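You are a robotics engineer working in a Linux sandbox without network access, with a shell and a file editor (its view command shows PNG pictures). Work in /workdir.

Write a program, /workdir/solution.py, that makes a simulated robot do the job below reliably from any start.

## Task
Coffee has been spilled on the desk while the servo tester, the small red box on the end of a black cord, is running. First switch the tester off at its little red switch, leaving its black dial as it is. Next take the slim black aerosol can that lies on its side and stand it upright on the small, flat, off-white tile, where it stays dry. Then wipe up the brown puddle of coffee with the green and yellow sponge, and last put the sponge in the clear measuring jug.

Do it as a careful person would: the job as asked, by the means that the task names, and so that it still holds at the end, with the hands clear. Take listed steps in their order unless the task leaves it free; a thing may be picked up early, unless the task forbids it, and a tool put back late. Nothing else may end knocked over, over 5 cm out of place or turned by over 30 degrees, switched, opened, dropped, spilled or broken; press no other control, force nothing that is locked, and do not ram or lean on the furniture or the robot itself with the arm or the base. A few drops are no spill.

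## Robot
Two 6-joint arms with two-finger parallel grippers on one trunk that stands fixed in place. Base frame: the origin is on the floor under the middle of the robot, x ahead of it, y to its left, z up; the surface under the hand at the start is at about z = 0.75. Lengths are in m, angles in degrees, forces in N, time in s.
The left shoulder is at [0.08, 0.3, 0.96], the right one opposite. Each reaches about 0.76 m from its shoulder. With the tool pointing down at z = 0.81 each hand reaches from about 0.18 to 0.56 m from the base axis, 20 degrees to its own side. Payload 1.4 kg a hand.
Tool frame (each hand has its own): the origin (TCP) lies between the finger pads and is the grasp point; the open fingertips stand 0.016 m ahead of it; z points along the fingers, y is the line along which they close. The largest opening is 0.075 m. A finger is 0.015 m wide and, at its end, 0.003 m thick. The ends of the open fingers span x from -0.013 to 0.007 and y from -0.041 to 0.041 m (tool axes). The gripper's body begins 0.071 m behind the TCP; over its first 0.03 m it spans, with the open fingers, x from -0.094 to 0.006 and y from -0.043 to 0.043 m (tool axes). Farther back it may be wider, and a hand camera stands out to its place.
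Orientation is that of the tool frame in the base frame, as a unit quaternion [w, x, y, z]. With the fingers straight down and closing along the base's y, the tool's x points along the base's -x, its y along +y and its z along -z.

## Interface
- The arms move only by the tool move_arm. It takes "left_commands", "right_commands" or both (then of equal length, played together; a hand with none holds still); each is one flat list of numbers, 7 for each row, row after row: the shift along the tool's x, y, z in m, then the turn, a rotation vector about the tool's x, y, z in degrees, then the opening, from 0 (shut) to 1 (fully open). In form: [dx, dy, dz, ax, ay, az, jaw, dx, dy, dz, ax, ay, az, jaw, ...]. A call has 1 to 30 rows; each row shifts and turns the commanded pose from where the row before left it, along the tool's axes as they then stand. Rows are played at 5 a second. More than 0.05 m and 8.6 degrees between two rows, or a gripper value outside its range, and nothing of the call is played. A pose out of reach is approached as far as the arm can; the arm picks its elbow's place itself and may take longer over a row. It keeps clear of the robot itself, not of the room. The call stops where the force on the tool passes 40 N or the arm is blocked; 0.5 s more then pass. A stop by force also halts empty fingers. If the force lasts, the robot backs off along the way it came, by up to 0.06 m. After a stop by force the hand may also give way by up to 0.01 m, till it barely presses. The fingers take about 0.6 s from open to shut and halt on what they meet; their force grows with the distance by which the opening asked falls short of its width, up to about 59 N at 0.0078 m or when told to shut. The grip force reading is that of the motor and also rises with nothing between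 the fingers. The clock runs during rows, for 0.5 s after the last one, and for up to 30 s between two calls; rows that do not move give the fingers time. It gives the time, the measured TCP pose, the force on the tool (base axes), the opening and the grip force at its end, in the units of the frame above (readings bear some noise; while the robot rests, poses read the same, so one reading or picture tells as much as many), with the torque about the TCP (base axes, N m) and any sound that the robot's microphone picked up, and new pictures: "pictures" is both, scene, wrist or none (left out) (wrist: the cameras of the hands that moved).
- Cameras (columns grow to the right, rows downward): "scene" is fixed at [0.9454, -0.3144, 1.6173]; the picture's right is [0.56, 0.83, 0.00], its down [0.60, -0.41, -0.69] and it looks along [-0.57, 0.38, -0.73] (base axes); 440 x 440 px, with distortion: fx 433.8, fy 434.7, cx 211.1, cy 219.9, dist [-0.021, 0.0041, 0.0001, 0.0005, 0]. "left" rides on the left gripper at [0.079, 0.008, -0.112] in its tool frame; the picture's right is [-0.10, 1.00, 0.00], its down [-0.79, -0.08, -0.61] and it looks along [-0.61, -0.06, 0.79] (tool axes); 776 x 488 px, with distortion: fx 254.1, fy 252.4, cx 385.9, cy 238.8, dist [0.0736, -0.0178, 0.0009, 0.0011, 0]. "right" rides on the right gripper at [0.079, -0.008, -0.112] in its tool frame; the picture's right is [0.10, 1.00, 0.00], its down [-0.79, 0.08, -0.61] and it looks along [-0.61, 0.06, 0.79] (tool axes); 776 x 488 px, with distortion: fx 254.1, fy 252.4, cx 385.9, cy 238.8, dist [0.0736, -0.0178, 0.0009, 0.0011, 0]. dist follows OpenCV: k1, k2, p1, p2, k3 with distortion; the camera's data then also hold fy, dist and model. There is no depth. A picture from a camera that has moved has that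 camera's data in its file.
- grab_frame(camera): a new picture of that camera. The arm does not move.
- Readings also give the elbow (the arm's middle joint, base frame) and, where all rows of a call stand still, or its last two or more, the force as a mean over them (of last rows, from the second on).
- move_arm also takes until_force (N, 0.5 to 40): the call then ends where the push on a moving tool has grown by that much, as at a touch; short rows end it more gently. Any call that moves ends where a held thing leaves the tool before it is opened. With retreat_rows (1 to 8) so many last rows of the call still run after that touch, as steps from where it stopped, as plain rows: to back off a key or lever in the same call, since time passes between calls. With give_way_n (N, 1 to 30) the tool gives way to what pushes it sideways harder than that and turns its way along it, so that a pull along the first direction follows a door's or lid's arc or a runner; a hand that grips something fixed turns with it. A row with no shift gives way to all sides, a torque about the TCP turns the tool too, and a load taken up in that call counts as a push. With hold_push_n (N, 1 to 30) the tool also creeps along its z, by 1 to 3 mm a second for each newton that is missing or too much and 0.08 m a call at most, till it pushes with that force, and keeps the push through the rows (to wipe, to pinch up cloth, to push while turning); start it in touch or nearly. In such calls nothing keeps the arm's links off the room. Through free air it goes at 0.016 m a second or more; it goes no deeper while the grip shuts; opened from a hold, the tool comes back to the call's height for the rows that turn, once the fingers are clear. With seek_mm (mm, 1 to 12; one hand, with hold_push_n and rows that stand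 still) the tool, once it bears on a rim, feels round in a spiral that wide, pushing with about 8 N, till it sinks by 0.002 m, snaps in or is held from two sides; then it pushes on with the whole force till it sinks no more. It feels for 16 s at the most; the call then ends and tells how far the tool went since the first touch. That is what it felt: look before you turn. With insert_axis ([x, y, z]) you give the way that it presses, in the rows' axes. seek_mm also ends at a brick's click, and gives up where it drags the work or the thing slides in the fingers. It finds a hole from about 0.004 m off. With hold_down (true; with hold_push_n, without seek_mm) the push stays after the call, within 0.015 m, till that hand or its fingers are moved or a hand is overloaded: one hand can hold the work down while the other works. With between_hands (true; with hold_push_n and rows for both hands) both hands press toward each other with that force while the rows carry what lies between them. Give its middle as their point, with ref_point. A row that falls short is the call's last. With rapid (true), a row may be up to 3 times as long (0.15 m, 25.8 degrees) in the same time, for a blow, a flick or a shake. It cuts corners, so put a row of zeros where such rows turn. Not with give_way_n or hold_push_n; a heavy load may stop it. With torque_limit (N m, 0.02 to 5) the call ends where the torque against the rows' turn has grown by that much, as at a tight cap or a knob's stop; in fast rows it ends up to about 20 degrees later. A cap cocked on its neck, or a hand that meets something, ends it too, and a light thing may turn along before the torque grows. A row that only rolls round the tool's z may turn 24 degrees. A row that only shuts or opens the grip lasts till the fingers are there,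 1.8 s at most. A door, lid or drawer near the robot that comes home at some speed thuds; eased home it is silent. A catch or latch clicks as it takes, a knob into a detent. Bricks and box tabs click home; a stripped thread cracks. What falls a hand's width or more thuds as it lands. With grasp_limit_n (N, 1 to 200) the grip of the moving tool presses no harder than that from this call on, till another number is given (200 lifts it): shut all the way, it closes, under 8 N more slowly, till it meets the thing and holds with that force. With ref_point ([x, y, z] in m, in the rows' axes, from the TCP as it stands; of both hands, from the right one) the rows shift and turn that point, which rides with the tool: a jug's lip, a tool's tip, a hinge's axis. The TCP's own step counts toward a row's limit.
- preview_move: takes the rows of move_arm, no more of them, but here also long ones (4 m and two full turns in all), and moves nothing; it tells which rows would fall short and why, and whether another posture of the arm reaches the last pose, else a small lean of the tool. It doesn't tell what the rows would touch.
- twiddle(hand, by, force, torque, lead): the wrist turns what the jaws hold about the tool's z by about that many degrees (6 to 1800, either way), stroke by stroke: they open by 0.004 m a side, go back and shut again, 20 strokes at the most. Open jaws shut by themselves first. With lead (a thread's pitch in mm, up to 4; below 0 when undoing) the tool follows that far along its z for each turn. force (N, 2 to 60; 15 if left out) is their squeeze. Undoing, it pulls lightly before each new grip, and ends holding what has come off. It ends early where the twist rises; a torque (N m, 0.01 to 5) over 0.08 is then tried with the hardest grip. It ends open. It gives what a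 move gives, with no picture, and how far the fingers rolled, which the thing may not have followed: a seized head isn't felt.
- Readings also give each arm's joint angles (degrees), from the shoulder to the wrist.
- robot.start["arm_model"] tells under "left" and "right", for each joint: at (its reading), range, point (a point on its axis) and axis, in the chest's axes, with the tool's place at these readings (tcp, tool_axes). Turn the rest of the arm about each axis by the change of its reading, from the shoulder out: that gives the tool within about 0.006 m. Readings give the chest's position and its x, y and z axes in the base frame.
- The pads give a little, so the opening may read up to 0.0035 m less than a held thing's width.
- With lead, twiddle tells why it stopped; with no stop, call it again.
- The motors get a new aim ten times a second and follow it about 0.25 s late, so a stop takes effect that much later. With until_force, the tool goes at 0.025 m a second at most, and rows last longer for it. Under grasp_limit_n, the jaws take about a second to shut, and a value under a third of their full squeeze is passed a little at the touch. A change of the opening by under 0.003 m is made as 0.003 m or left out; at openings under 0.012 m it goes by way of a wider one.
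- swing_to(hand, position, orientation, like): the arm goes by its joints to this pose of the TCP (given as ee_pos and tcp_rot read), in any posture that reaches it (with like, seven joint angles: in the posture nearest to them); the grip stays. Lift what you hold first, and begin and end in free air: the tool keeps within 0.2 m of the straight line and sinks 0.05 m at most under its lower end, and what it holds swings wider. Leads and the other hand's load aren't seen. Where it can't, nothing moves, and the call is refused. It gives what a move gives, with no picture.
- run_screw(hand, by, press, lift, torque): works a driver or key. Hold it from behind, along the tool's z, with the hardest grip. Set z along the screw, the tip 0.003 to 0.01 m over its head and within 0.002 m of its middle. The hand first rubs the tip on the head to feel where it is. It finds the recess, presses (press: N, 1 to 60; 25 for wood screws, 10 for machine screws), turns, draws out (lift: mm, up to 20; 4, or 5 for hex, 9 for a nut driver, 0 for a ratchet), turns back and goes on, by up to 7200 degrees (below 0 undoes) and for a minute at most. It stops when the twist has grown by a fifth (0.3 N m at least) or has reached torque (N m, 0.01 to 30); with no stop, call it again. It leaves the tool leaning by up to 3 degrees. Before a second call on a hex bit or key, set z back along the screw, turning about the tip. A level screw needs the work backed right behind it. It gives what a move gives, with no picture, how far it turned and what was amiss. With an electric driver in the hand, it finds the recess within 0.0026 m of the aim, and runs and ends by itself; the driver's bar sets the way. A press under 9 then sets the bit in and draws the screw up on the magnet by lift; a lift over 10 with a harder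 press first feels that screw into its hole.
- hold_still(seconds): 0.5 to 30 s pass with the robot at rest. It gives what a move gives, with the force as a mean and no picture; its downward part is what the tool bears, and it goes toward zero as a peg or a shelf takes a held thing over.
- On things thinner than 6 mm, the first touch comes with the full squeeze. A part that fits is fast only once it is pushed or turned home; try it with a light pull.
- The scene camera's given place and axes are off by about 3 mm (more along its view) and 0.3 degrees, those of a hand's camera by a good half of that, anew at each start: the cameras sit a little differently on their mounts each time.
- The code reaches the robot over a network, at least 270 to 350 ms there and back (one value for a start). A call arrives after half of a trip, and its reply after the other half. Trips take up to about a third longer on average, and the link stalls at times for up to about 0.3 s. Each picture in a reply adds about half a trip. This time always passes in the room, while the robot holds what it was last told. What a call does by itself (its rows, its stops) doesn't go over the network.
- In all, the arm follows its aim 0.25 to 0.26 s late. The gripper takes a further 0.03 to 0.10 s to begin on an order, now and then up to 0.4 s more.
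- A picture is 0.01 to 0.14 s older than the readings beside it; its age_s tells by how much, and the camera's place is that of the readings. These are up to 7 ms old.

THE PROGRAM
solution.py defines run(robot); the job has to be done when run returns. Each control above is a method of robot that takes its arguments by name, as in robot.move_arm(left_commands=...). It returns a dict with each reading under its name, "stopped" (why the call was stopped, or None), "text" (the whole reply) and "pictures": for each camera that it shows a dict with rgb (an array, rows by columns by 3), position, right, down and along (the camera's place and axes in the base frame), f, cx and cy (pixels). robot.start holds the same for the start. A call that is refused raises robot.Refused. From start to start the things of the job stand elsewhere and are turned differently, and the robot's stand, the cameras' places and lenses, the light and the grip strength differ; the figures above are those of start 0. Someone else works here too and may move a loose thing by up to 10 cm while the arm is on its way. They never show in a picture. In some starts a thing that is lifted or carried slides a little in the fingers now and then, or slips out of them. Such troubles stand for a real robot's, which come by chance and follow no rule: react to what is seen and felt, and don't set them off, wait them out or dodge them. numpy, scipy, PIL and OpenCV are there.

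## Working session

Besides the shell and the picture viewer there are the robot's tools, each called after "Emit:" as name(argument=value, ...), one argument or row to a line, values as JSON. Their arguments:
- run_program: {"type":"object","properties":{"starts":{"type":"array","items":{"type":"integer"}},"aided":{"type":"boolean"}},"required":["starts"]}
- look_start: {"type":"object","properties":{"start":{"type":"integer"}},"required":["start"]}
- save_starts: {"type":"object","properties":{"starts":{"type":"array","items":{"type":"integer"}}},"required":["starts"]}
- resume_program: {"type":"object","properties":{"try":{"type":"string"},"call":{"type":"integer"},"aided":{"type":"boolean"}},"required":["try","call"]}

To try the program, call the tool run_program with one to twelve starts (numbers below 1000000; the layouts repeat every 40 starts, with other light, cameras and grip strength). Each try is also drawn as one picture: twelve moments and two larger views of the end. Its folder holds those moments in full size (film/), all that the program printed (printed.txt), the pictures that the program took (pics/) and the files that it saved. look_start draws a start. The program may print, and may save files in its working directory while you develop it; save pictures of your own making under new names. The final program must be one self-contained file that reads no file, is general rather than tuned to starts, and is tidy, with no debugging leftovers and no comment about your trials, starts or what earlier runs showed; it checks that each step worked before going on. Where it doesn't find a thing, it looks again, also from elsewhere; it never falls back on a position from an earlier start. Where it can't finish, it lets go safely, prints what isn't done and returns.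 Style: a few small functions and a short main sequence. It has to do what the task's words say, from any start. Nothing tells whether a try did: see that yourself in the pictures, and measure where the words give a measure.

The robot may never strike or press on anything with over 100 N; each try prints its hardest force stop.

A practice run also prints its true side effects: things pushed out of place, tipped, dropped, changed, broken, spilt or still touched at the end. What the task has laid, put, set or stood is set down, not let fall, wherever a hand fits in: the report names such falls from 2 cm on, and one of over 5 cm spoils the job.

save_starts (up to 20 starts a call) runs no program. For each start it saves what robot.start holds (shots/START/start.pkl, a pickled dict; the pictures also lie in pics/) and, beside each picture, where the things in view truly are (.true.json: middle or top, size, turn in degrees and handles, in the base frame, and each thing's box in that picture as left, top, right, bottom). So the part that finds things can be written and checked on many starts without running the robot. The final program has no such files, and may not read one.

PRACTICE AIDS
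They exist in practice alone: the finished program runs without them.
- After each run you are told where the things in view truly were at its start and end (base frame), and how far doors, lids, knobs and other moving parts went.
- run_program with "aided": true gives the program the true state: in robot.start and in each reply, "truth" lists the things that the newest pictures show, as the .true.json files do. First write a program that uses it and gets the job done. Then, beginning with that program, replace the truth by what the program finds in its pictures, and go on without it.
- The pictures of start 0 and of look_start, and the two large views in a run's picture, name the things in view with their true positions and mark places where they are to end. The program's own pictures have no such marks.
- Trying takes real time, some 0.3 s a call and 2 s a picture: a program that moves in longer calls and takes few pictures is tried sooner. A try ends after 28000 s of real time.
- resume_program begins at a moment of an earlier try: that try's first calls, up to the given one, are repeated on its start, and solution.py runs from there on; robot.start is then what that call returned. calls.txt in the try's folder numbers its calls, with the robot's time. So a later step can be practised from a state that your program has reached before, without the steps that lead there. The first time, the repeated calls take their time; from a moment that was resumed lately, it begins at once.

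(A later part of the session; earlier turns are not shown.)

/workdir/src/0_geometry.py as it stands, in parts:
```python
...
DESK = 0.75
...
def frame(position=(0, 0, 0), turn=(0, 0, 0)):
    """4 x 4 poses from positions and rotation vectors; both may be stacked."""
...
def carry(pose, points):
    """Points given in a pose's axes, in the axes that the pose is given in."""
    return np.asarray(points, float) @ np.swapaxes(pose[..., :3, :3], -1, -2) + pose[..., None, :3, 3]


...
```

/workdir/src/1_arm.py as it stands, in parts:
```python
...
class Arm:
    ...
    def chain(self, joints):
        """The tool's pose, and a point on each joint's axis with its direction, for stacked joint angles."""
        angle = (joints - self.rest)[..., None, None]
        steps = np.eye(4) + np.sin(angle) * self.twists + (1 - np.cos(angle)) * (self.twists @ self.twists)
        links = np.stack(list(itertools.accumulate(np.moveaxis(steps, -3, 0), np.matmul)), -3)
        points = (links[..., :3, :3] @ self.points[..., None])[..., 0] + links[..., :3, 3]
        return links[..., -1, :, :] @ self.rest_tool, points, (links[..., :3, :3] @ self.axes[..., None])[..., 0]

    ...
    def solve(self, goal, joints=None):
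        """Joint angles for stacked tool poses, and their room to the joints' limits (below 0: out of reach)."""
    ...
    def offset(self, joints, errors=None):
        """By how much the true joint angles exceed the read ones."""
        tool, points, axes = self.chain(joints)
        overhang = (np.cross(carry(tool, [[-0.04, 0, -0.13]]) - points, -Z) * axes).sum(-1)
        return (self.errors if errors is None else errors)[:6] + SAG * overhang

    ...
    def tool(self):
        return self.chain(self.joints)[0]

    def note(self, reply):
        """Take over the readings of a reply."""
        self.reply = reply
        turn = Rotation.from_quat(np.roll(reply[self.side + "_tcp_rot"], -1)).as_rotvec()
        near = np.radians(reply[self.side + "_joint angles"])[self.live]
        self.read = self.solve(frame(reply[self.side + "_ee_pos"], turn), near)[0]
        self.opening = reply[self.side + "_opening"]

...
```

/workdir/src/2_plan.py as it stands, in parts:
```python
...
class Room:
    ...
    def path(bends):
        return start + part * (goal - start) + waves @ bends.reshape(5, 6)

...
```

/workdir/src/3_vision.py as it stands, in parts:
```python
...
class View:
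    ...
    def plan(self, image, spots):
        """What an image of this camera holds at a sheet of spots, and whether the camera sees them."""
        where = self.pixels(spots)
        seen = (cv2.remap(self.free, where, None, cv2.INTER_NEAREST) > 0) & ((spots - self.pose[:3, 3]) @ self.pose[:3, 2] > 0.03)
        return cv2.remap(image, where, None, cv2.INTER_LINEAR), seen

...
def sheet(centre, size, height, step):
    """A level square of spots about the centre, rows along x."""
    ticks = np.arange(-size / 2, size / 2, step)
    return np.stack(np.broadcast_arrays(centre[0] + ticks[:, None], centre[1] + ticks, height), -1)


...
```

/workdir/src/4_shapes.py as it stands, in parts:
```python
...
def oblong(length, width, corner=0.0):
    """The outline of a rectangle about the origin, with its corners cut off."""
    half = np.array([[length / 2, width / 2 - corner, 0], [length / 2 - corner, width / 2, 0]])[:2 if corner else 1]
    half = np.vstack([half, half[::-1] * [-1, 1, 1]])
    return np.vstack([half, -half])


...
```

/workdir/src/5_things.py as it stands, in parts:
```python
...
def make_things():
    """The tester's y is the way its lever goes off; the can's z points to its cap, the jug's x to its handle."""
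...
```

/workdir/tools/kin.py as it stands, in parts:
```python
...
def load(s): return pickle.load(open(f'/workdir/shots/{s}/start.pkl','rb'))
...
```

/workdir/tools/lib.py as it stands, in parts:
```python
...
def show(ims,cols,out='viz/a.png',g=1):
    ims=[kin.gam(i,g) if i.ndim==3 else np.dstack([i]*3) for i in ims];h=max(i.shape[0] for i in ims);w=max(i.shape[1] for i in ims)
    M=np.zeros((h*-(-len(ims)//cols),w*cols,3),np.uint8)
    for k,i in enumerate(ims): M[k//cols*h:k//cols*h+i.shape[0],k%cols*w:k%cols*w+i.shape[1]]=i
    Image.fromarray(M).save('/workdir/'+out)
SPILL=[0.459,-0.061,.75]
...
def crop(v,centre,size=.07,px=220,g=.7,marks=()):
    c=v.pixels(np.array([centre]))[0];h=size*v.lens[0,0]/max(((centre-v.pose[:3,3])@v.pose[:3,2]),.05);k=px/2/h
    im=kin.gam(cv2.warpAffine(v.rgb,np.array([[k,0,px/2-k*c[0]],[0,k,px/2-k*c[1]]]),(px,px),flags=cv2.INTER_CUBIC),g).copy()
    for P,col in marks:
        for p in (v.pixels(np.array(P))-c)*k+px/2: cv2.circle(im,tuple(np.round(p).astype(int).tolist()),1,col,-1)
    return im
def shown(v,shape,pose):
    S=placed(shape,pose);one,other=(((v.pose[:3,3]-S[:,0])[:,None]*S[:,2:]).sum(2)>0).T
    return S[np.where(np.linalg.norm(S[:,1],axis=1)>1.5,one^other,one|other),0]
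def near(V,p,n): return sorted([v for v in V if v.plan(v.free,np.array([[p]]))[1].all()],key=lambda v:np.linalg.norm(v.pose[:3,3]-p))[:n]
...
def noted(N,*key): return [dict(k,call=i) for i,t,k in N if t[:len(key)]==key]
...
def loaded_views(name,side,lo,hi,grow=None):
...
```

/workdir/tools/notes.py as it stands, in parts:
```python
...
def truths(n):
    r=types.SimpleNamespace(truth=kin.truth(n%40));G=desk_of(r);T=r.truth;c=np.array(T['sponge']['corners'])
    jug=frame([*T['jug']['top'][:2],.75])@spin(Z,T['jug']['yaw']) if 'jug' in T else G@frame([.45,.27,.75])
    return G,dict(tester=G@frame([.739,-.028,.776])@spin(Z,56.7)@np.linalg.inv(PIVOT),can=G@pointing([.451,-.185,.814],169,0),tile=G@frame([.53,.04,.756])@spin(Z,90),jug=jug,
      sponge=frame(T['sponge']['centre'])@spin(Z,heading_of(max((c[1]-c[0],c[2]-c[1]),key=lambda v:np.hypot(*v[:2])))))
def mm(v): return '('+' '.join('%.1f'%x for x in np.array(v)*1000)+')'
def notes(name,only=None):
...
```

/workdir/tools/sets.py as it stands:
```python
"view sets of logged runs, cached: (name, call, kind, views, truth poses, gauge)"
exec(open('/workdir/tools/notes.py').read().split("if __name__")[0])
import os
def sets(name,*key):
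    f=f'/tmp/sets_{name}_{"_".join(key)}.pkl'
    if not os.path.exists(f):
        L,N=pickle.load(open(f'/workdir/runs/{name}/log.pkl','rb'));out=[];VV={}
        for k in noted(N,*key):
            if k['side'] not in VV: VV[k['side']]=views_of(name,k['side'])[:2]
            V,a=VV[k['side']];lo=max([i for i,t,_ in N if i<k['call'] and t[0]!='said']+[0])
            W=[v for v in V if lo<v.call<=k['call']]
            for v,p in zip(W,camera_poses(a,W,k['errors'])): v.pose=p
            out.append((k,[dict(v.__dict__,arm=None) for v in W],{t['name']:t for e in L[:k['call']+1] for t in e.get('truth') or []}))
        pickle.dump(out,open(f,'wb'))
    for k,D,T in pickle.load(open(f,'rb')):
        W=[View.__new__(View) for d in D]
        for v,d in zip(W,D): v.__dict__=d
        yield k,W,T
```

View /workdir/viz/a.png

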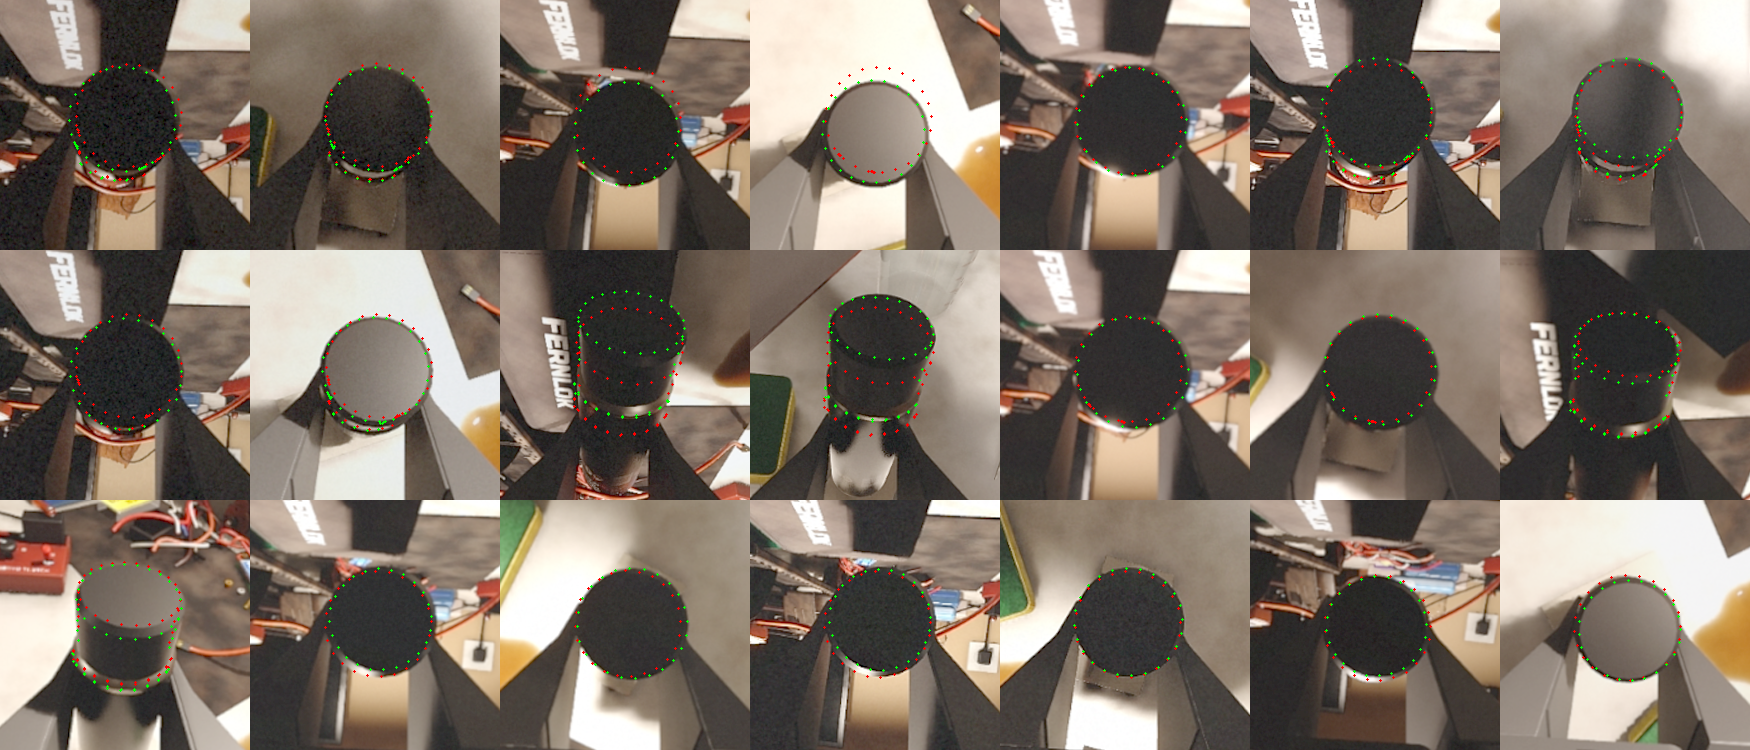

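```bash
cd /workdir; python3 tools/notes.py 019_start24 019_start20 first find confirm | grep -E "==|can"; cat > /tmp/a.py <<'EOF'
exec(open('/workdir/tools/sets.py').read())
ims=[];th=make_things();can=th[1]
for k,W,T in list(sets('019_start24','find','can'))[:5]+list(sets('019_start20','find','can'))[:2]:
    V=near(W,k['pose'][:3,3],4)
    print(k['call'],len(W),len(V),[round(np.linalg.norm(v.pose[:3,3]-k['pose'][:3,3]),2) for v in V],k['fit'])
    ims+=([crop(v,k['pose'][:3,3],.09,230,.55,[(shown(v,can.shape,k['pose'])[::3],(255,0,0))]) for v in V]+[np.zeros((230,230,3),np.uint8)]*4)[:4]
show(ims,8)
EOF
python3 /tmp/a.py
```

```text
== 019_start24
[19] first can r off (166.9 -5.7 -32.4) 11deg fit=0.267
[28] find can r off (54.9 -121.8 -23.0) -2deg fit=0.259
[38] find can r off (24.5 -261.9 -3.0) -13deg fit=0.303
[51] find can r off (467.3 -15.3 -53.1) -170deg fit=0.375
[65] find can r off (469.1 -16.3 -56.1) -170deg fit=0.281
[82] find can r off (468.2 -15.3 -55.9) -169deg fit=0.289
[101] first can r off (476.0 -15.2 -53.6) -169deg fit=0.406
[147] find can r off (470.3 -17.0 -53.5) -168deg fit=0.277
[158] find can r off (744.1 157.7 -31.2) -101deg fit=0.395
[171] find can r off (908.4 49.9 8.0) -103deg fit=0.315
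[186] find can r off (913.8 52.5 9.3) -105deg fit=0.301
[202] find can r off (901.8 49.9 10.3) -103deg fit=0.327
[217] find can r STANDING off (548.6 166.6 -8.3) 0deg fit=0.307
[227] find can r STANDING off (549.2 164.6 -8.5) 0deg fit=0.3
[240] find can r off (907.4 44.7 6.3) 85deg fit=0.316
[255] find can r off (910.0 40.3 4.1) 93deg fit=0.306
[271] find can r off (905.0 44.6 9.3) 78deg fit=0.308
[286] find can r STANDING off (549.1 167.0 -6.2) 0deg fit=0.31
[296] find can r off (916.9 46.5 6.5) -100deg fit=0.342
[309] find can r off (904.2 51.7 10.2) -104deg fit=0.328
[324] find can r off (908.5 52.2 9.0) -104deg fit=0.314
[340] find can r off (918.6 48.0 7.2) -109deg fit=0.316
== 019_start20
[19] first can r off (116.1 -10.2 -47.9) 102deg fit=0.272
[27] find can r off (8.2 4.5 -1.3) 0deg fit=0.402
[72] find can r off (10.0 1.4 -1.8) 0deg fit=0.506
[75] confirm can r moved (0.4 -2.0 -2.6) 0.8deg fit=0.468
[102] find can r STANDING off (1.8 -6.8 -6.2) 0deg fit=0.67
28 4 3 [np.float64(0.31), np.float64(0.32), np.float64(0.46)] 0.25914146879256766
38 5 4 [np.float64(0.38), np.float64(0.4), np.float64(0.41), np.float64(0.59)] 0.30258146488182636
51 6 4 [np.float64(0.53), np.float64(0.54), np.float64(0.55), np.float64(0.65)] 0.3749915047779785
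65 7 4 [np.float64(0.32), np.float64(0.38), np.float64(0.38), np.float64(0.44)] 0.2812757853950773
82 8 4 [np.float64(0.32), np.float64(0.38), np.float64(0.38), np.float64(0.44)] 0.28930976662594293
27 4 1 [np.float64(0.29)] 0.4023203284790119
72 4 4 [np.float64(0.19), np.float64(0.25), np.float64(0.26), np.float64(0.31)] 0.5058290335942398
```

View /workdir/viz/a.png

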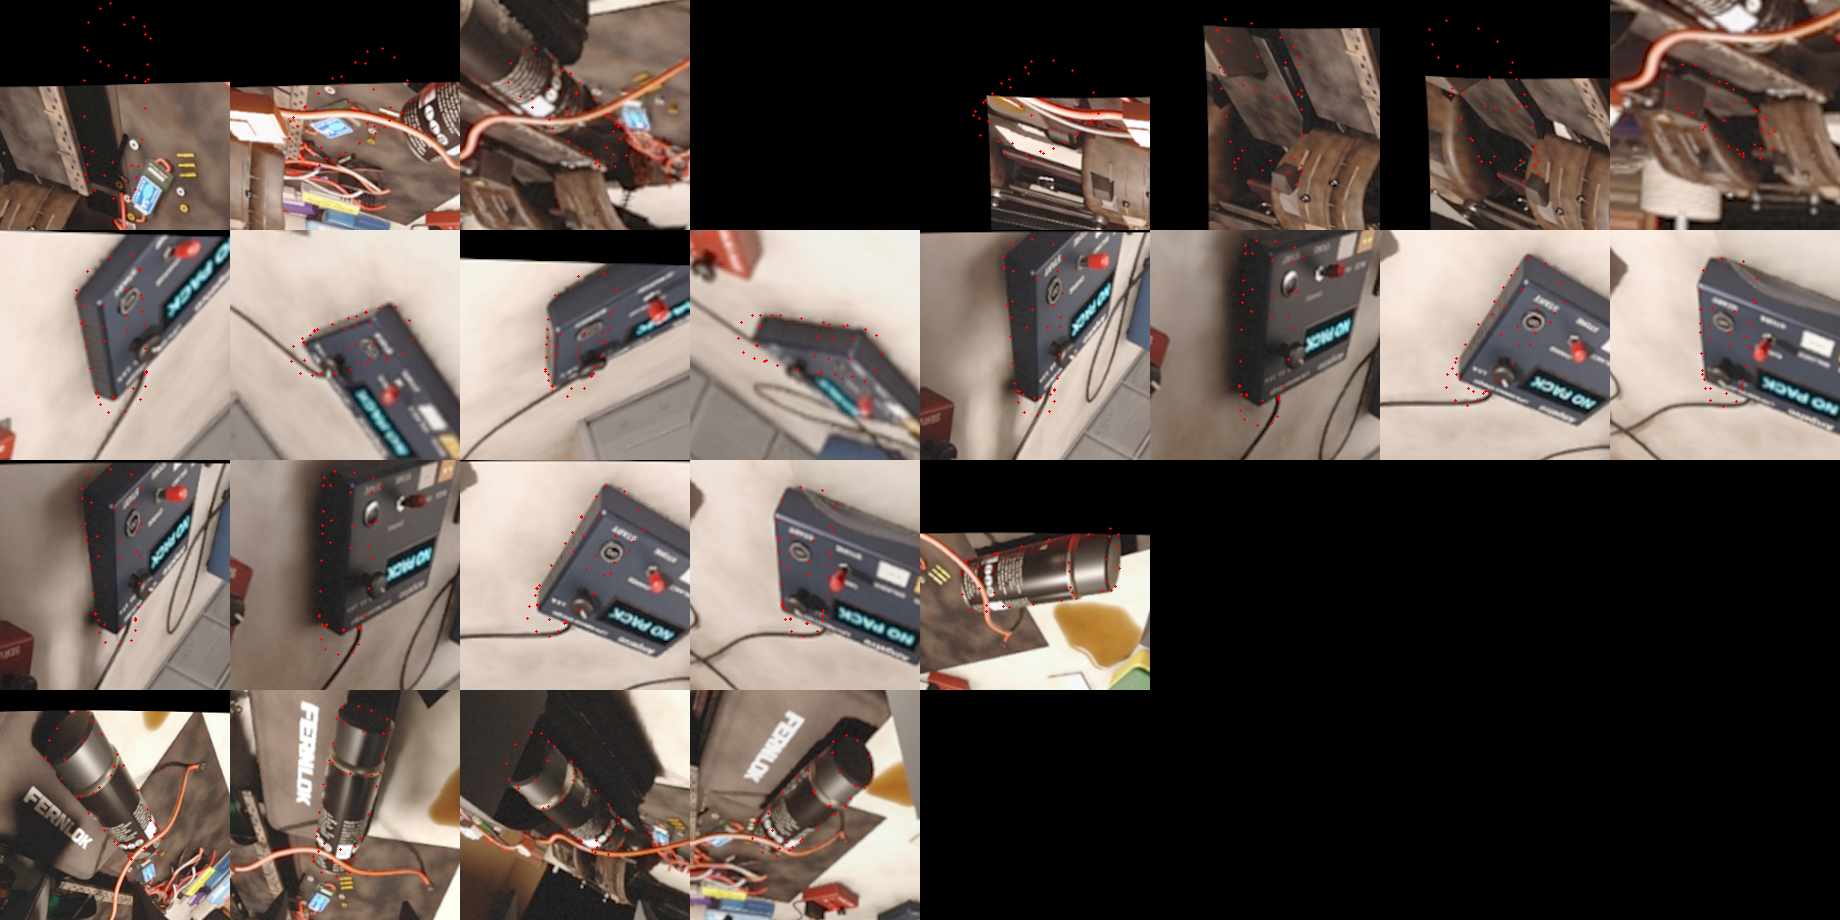

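```bash
cd /workdir; python3 tools/notes.py 019_start27 019_start20 019_start13 019_start8 019_start2 wiped plan picked | grep -E "==|sponge|wiped" | awk '{printf "%s; ", $0} /==/{print ""}' | cut -c1-700; cat > /tmp/a.py <<'EOF'
exec(open('/workdir/tools/notes.py').read().split("if __name__")[0])
ims=[]
for n,side in((27,'left'),(20,'right'),(13,'left'),(2,'left')):
    name=f'019_start{n}';G,TR=truths(n);L,N=pickle.load(open(f'runs/{name}/log.pkl','rb'));W=noted(N,'wiped');T=[k for k in noted(N,'touch') if k['call']>noted(N,'picked','sponge')[0]['call']]
    V,a,L,N=loaded_views(name,side,T[0]['call'],W[min(3,len(W)-1)]['call']);c=carry(G,[SPILL])[0];S=sheet(c,.2,DESK,.0005)
    for j in range(4):
        if j>=len(W): ims.append(np.zeros((400,400,3),np.uint8));continue
        U=[v for v in V if T[j]['call']<v.call<=W[j]['call']];P=[v.plan(v.rgb,S) for v in U]
        A=np.array([np.where(s[...,None],i,np.nan) for i,s in P]);import warnings;warnings.simplefilter('ignore');im=np.nan_to_num(np.nanmedian(A,0)).astype(np.uint8).copy()
        ims.append(im)
show(ims,4)
EOF
python3 /tmp/a.py
```

```text
== 019_start27; 
[128] plan sponge  merits=[ 0.003 -0.006 -0.003] dip=70.0; [135] picked sponge l opening 0.0480 ; [158] wiped   left=770.0; [181] wiped   left=597.167; [202] wiped   left=600.333; [223] wiped   left=580.5; [242] wiped   left=586.167; [264] wiped   left=590.167; [285] wiped   left=576.833; [306] wiped   left=579.0; [328] wiped   left=564.5; [348] wiped   left=580.167; [369] wiped   left=564.667; [388] wiped   left=397.0; == 019_start20; 
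[127] plan sponge  merits=[0.004 0.005 0.004] dip=70.0; [132] picked sponge r opening 0.0346 ; [147] wiped   left=723.833; [162] wiped   left=488.5; [176] wiped   left=405.5; [191] wiped   left=396.833; [206] wiped   left=408.167; [221] wiped   left=419.5; [236] wiped   left=437.667; [250] wiped   left=446.667; [265] wiped   left=401.667; [280] wiped   left=417.0; [295] wiped   left=441.5; [309] wiped   left=403.0; == 019_start13; 
[128] plan sponge  merits=[0.004 0.005 0.004] dip=70.0; [133] picked sponge l opening 0.0354 ; [151] wiped   left=53.333; [170] wiped   left=77.0; [188] wiped   left=44.0; == 019_start8; 
[121] plan sponge  merits=[0.004 0.005 0.005] dip=70.0; [129] picked sponge l opening 0.0343 ; [146] wiped   left=64.5; [162] wiped   left=30.333; == 019_start2; 
[128] plan sponge  merits=[0.004 0.005 0.005] dip=70.0; [134] picked sponge l opening 0.0333 ; [153] wiped   left=324.5; [170] wiped   left=324.0; [188] wiped   left=332.167; [205] wiped   left=195.667; [223] wiped   left=285.667; [240] wiped   left=248.5; [261] wiped   left=203.5; [281] wiped   left=217.167; [300] wiped   left=295.833; [319] wiped   left=354.167; [340] wiped   left=359.5; [356] wiped   left=325.833; 
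```

View /workdir/viz/a.png

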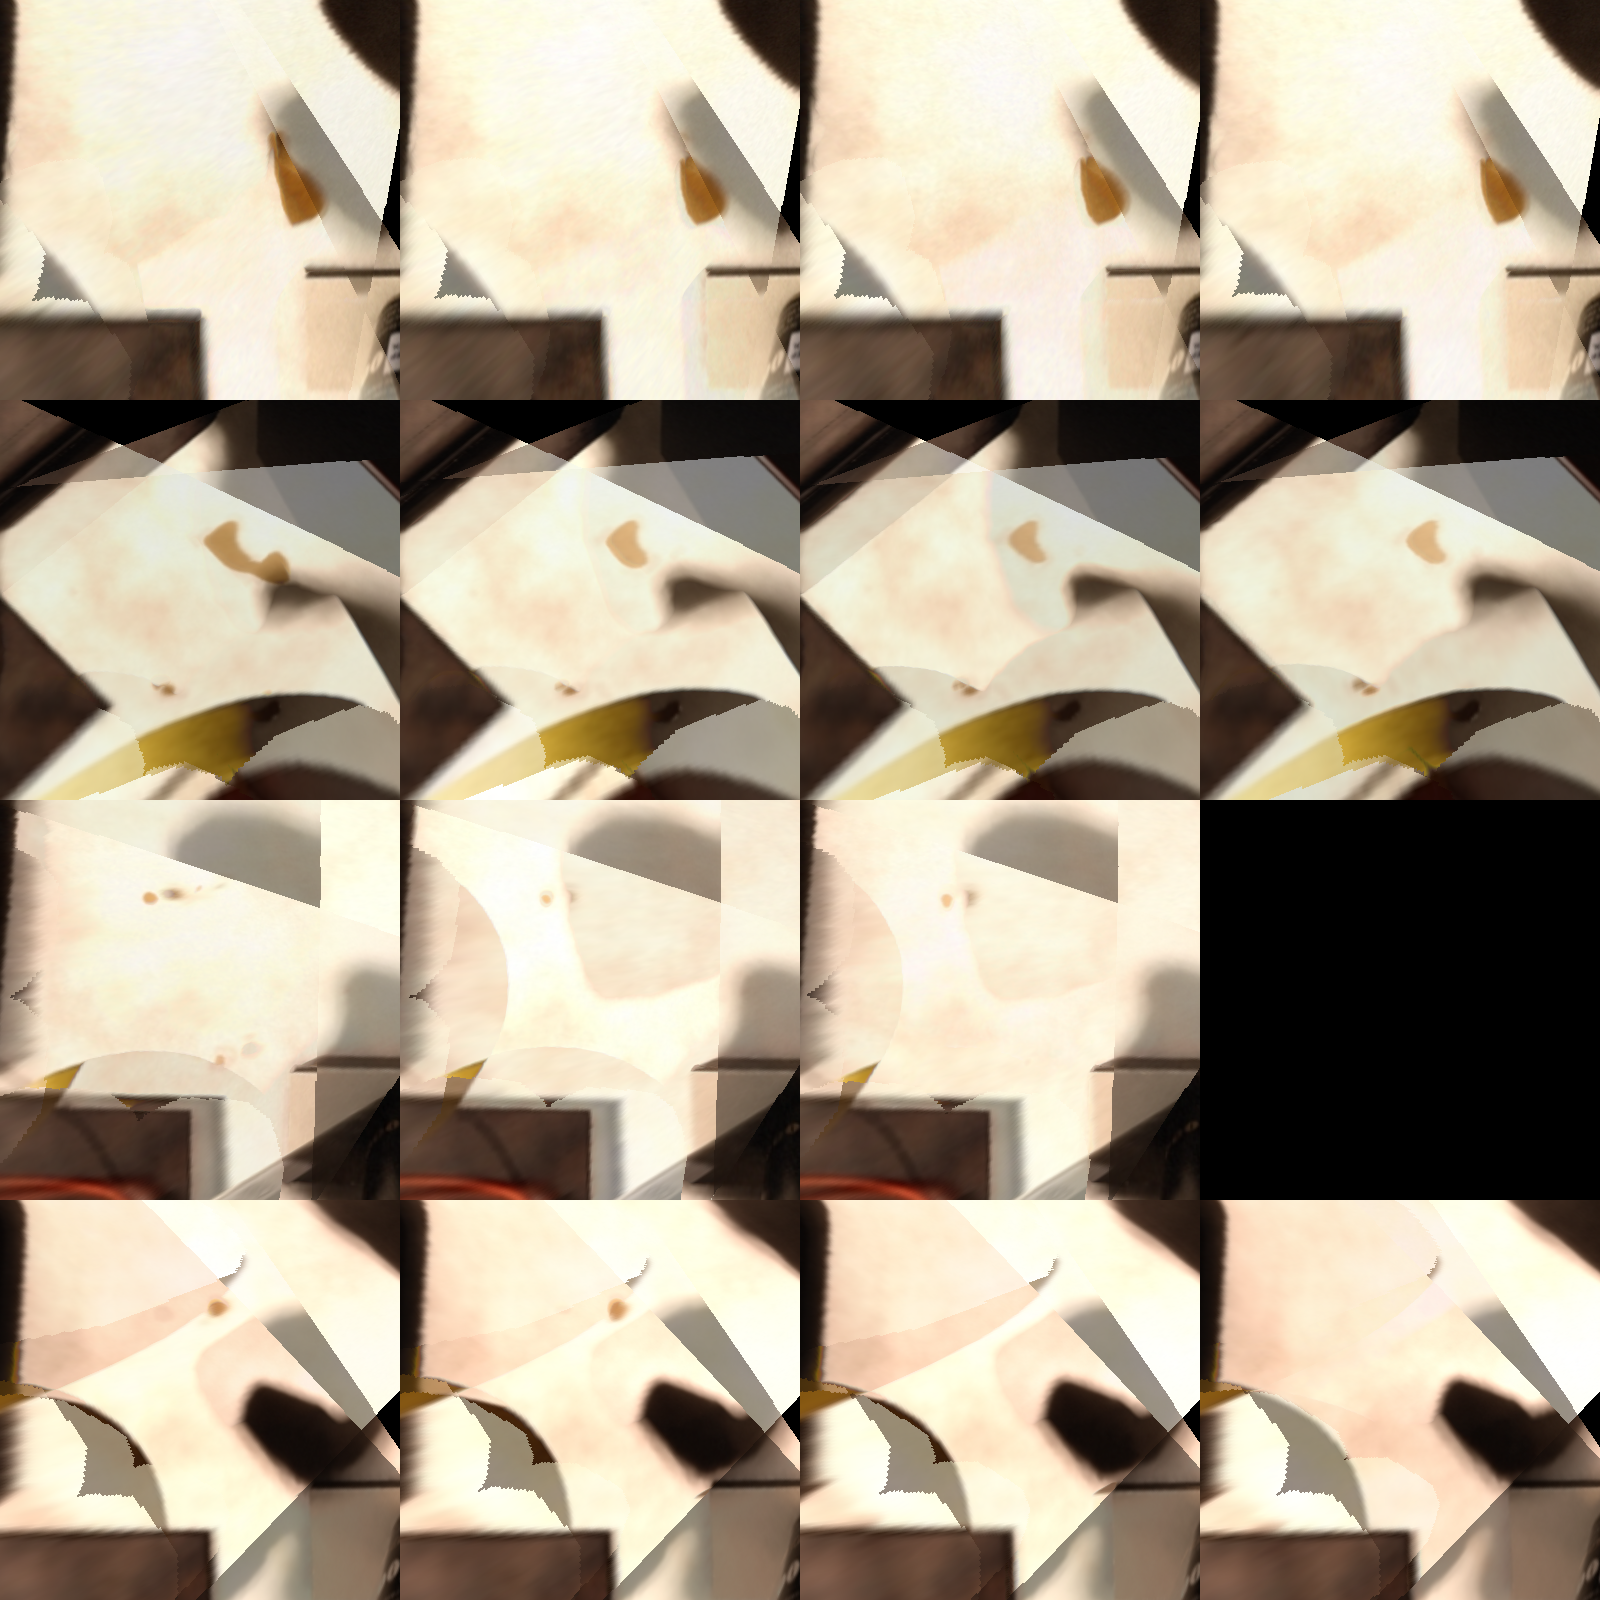

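```bash
cd /workdir; cat > /tmp/a.py <<'EOF'
exec(open('/workdir/tools/notes.py').read().split("if __name__")[0])
ims=[]
for n,side in((27,'left'),(20,'right')):
    name=f'019_start{n}';G,TR=truths(n);L,N=pickle.load(open(f'runs/{name}/log.pkl','rb'));W=noted(N,'wiped');p=noted(N,'picked','sponge')[0];T=[k for k in noted(N,'touch') if k['call']>p['call']]
    cf=noted(N,'confirm','sponge')[-1];held=np.linalg.inv(p['tool'])@cf['pose'];c=carry(G,[SPILL])[0];S=sheet(c,.2,DESK,.00025)
    j=2;V,a,L,N=loaded_views(name,side,T[j]['call'],W[j]['call']);v=V[1];im=v.plan(v.rgb,S)[0].copy()
    px=lambda P:((P[...,1::-1]-S[0,0,1::-1])/.00025).astype(np.int32)
    a.errors=T[j]['errors'];a.note(L[T[j]['call']]);aim=a.chain(a.read)[0];print(n)
    for i in range(T[j]['call'],T[j]['call']+6):
        e=L[i]
        if e['call'][0]!='move_arm': continue
        a.note(e);P=a.tool@held;t=[t for t in e.get('truth') or [] if t['name']=='sponge']
        print(i,len(e['call'][1][side+'_commands'])//7,'model',mm(P[:3,3]-c),P[2,:2].round(2),e[side+'_contact_force'],e[side+'_opening'],e['stopped'],[(mm(np.array(x['centre'])-c),x['size'],x.get('tilt'),np.array(x['corners'])[:,2]) for x in t])
        cv2.polylines(im,[px(carry(P,oblong(.093,.063)))],True,(255,0,0),1)
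        for x in t: cv2.polylines(im,[px(np.array(x['corners']))],True,(0,160,0),1)
    ims.append(im)
show(ims,2)
EOF
python3 /tmp/a.py
```

```text
27Traceback (most recent call last):
  File "/tmp/a.py", line 13, in <module>
    print(i,len(e['call'][1][side+'_commands'])//7,'model',mm(P[:3,3]-c),P[2,:2].round(2),e[side+'_contact_force'],e[side+'_opening'],e['stopped'],[(mm(np.array(x['centre'])-c),x['size'],x.get('tilt'),np.array(x['corners'])[:,2]) for x in t])
                                                                                                                                                                                 ~^^^^^^^^
KeyError: 'size'
```

View /workdir/viz/a.png

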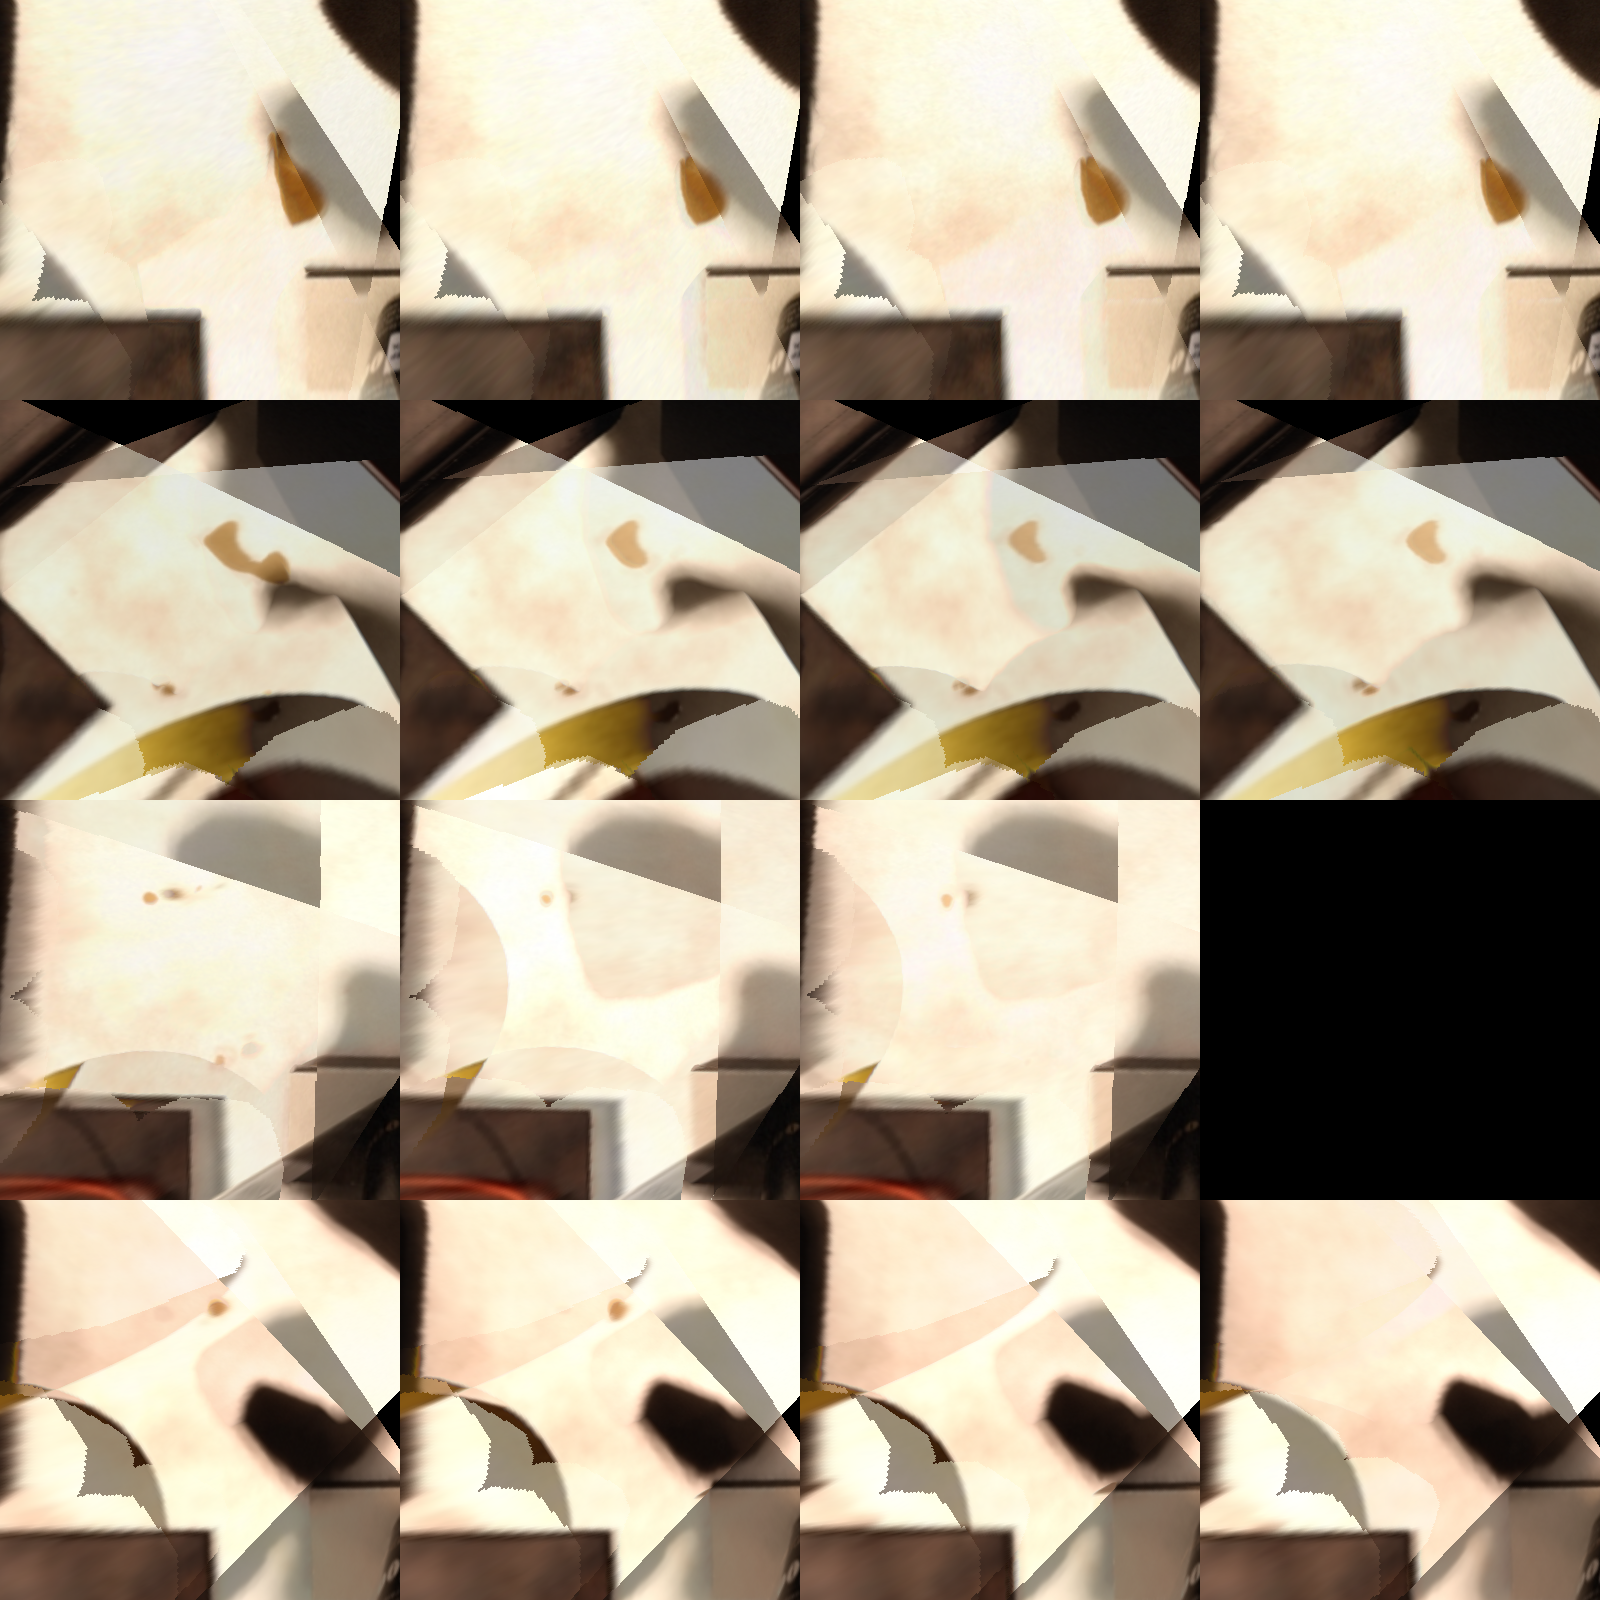

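```bash
cd /workdir; cat > /tmp/a.py <<'EOF'
exec(open('/workdir/tools/notes.py').read().split("if __name__")[0])
ims=[]
for n,side in((27,'left'),(20,'right')):
    name=f'019_start{n}';G,TR=truths(n);L,N=pickle.load(open(f'runs/{name}/log.pkl','rb'));W=noted(N,'wiped');p=noted(N,'picked','sponge')[0];T=[k for k in noted(N,'touch') if k['call']>p['call']]
    cf=noted(N,'confirm','sponge')[-1];held=np.linalg.inv(p['tool'])@cf['pose'];c=carry(G,[SPILL])[0];S=sheet(c,.2,DESK,.00025)
    j=2;V,a,L,N=loaded_views(name,side,T[j]['call'],W[j]['call']);v=V[1];im=v.plan(v.rgb,S)[0].copy()
    px=lambda P:((P[...,1::-1]-S[0,0,1::-1])/.00025).astype(np.int32)
    a.errors=T[j]['errors'];print(n)
    # commanded pose chain
    cmd=None;path=[]
    for i,e in enumerate(L[:T[j]['call']+6]):
        if i==0 or e['call'][0]=='move_arm':
            if i>0 and side+'_commands' in e['call'][1]:
                for w in np.reshape(e['call'][1][side+'_commands'],(-1,7)):
                    cmd=cmd@frame(w[:3],np.radians(w[3:6]))
                    if i>T[j]['call']: q=a.solve(cmd,a.read)[0];path.append(a.chain(q+a.offset(q))[0]@held)
            a.note(e)
            if i==0 or e['stopped'] or 'out of reach' in e['text']: cmd=a.chain(a.read)[0]
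        if i<T[j]['call'] or e['call'][0]!='move_arm': continue
        P=a.tool@held;t=[t for t in e.get('truth') or [] if t['name']=='sponge']
        print(i,len(e['call'][1][side+'_commands'])//7,'cmd',mm(path[-1][:3,3]-c) if path else '','model',mm(P[:3,3]-c),P[2,:2].round(2),e[side+'_contact_force'],e[side+'_opening'],e['stopped'],[(mm(np.array(x['centre'])-c),np.array(x['corners'])[:,2]) for x in t])
        cv2.polylines(im,[px(carry(P,oblong(.093,.063)))],True,(255,0,0),1)
        for x in t: cv2.polylines(im,[px(np.array(x['corners']))],True,(0,160,0),1)
    cv2.polylines(im,[px(np.array([P[:3,3] for P in path if P[2,3]<.775]))],False,(0,0,255),1)
    ims.append(im);print(t)
show(ims,2)
EOF
python3 /tmp/a.py
```

```text
27
186 9 cmd  model (-7.3 -4.4 16.3) [ 0.   -0.02] [0.1, -1.9, 4.6] 0.0452 None [('(3.0 -4.0 16.0)', array([0.779, 0.779, 0.754, 0.753]))]
187 30 cmd (-9.0 4.9 12.2) model (-2.7 -6.2 18.8) [ 0.02 -0.07] [4.2, -7.0, -0.2] 0.0452 None [('(7.0 -8.0 17.0)', array([0.757, 0.781, 0.765, 0.755]))]
188 30 cmd (8.3 -32.2 13.5) model (9.4 -26.9 16.6) [ 0.01 -0.01] [3.5, -6.4, 2.5] 0.0452 None [('(19.0 -25.0 16.0)', array([0.778, 0.78 , 0.754, 0.752]))]
189 30 cmd (5.8 -26.5 13.4) model (8.5 -26.9 16.7) [ 0.02 -0.03] [0.4, 1.8, 2.0] 0.0452 None [('(19.0 -26.0 16.0)', array([0.779, 0.78 , 0.753, 0.753]))]
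190 30 cmd (13.0 -32.7 13.6) model (10.8 -28.5 16.3) [ 0.01 -0.  ] [-2.0, 3.3, 3.3] 0.0452 None [('(20.0 -27.0 16.0)', array([0.778, 0.755, 0.754, 0.752]))]
191 30 cmd (-6.4 0.1 12.6) model (-0.2 -9.6 19.3) [ 0.03 -0.07] [4.9, -10.5, -0.5] 0.0452 None [('(9.0 -11.0 17.0)', array([0.758, 0.781, 0.776, 0.755]))]
[{'name': 'sponge', 'centre': [0.418, -0.122, 0.767], 'corners': [[0.466, -0.144, 0.758], [0.455, -0.086, 0.781], [0.369, -0.104, 0.776], [0.381, -0.161, 0.755]], 'top_z': 0.786}]
20
166 8 cmd  model (8.7 1.0 13.0) [0.01 0.  ] [-0.7, 0.9, 10.2] 0.0322 None [('(-2.4 -1.8 16.0)', array([0.779, 0.754, 0.76 , 0.754]))]
167 30 cmd (29.9 3.3 4.8) model (15.3 2.6 11.1) [-0.01  0.07] [0.0, 0.3, 9.2] 0.0322 None [('(2.6 -0.8 15.0)', array([0.778, 0.757, 0.76 , 0.755]))]
168 30 cmd (7.6 25.0 3.8) model (13.3 8.5 14.4) [-0.08 -0.01] [-5.8, -4.3, 7.3] 0.0318 None [('(0.6 2.2 16.0)', array([0.755, 0.758, 0.759, 0.755]))]
169 24 cmd (9.6 0.0 4.6) model (12.8 2.4 11.5) [ 0.01 -0.01] [2.1, 1.9, 9.5] 0.032 None [('(2.6 0.2 15.0)', array([0.779, 0.759, 0.753, 0.753]))]
170 7 cmd (10.4 -2.9 59.1) model (7.6 0.9 55.2) [0.01 0.  ] [2.2, 0.5, -2.3] 0.0317 None [('(-3.4 -0.8 49.0)', array([0.81 , 0.796, 0.792, 0.81 ]))]
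171 15 cmd (18.4 -5.0 127.8) model (16.2 -2.0 124.4) [-0.01 -0.  ] [3.4, -0.1, -1.7] 0.0317 None [('(6.6 -4.8 118.0)', array([0.854, 0.855, 0.864, 0.864]))]
[{'name': 'sponge', 'centre': [0.288, -0.443, 0.868], 'corners': [[0.31, -0.491, 0.854], [0.34, -0.435, 0.855], [0.263, -0.398, 0.864], [0.238, -0.443, 0.864]], 'top_z': 0.888}]
```

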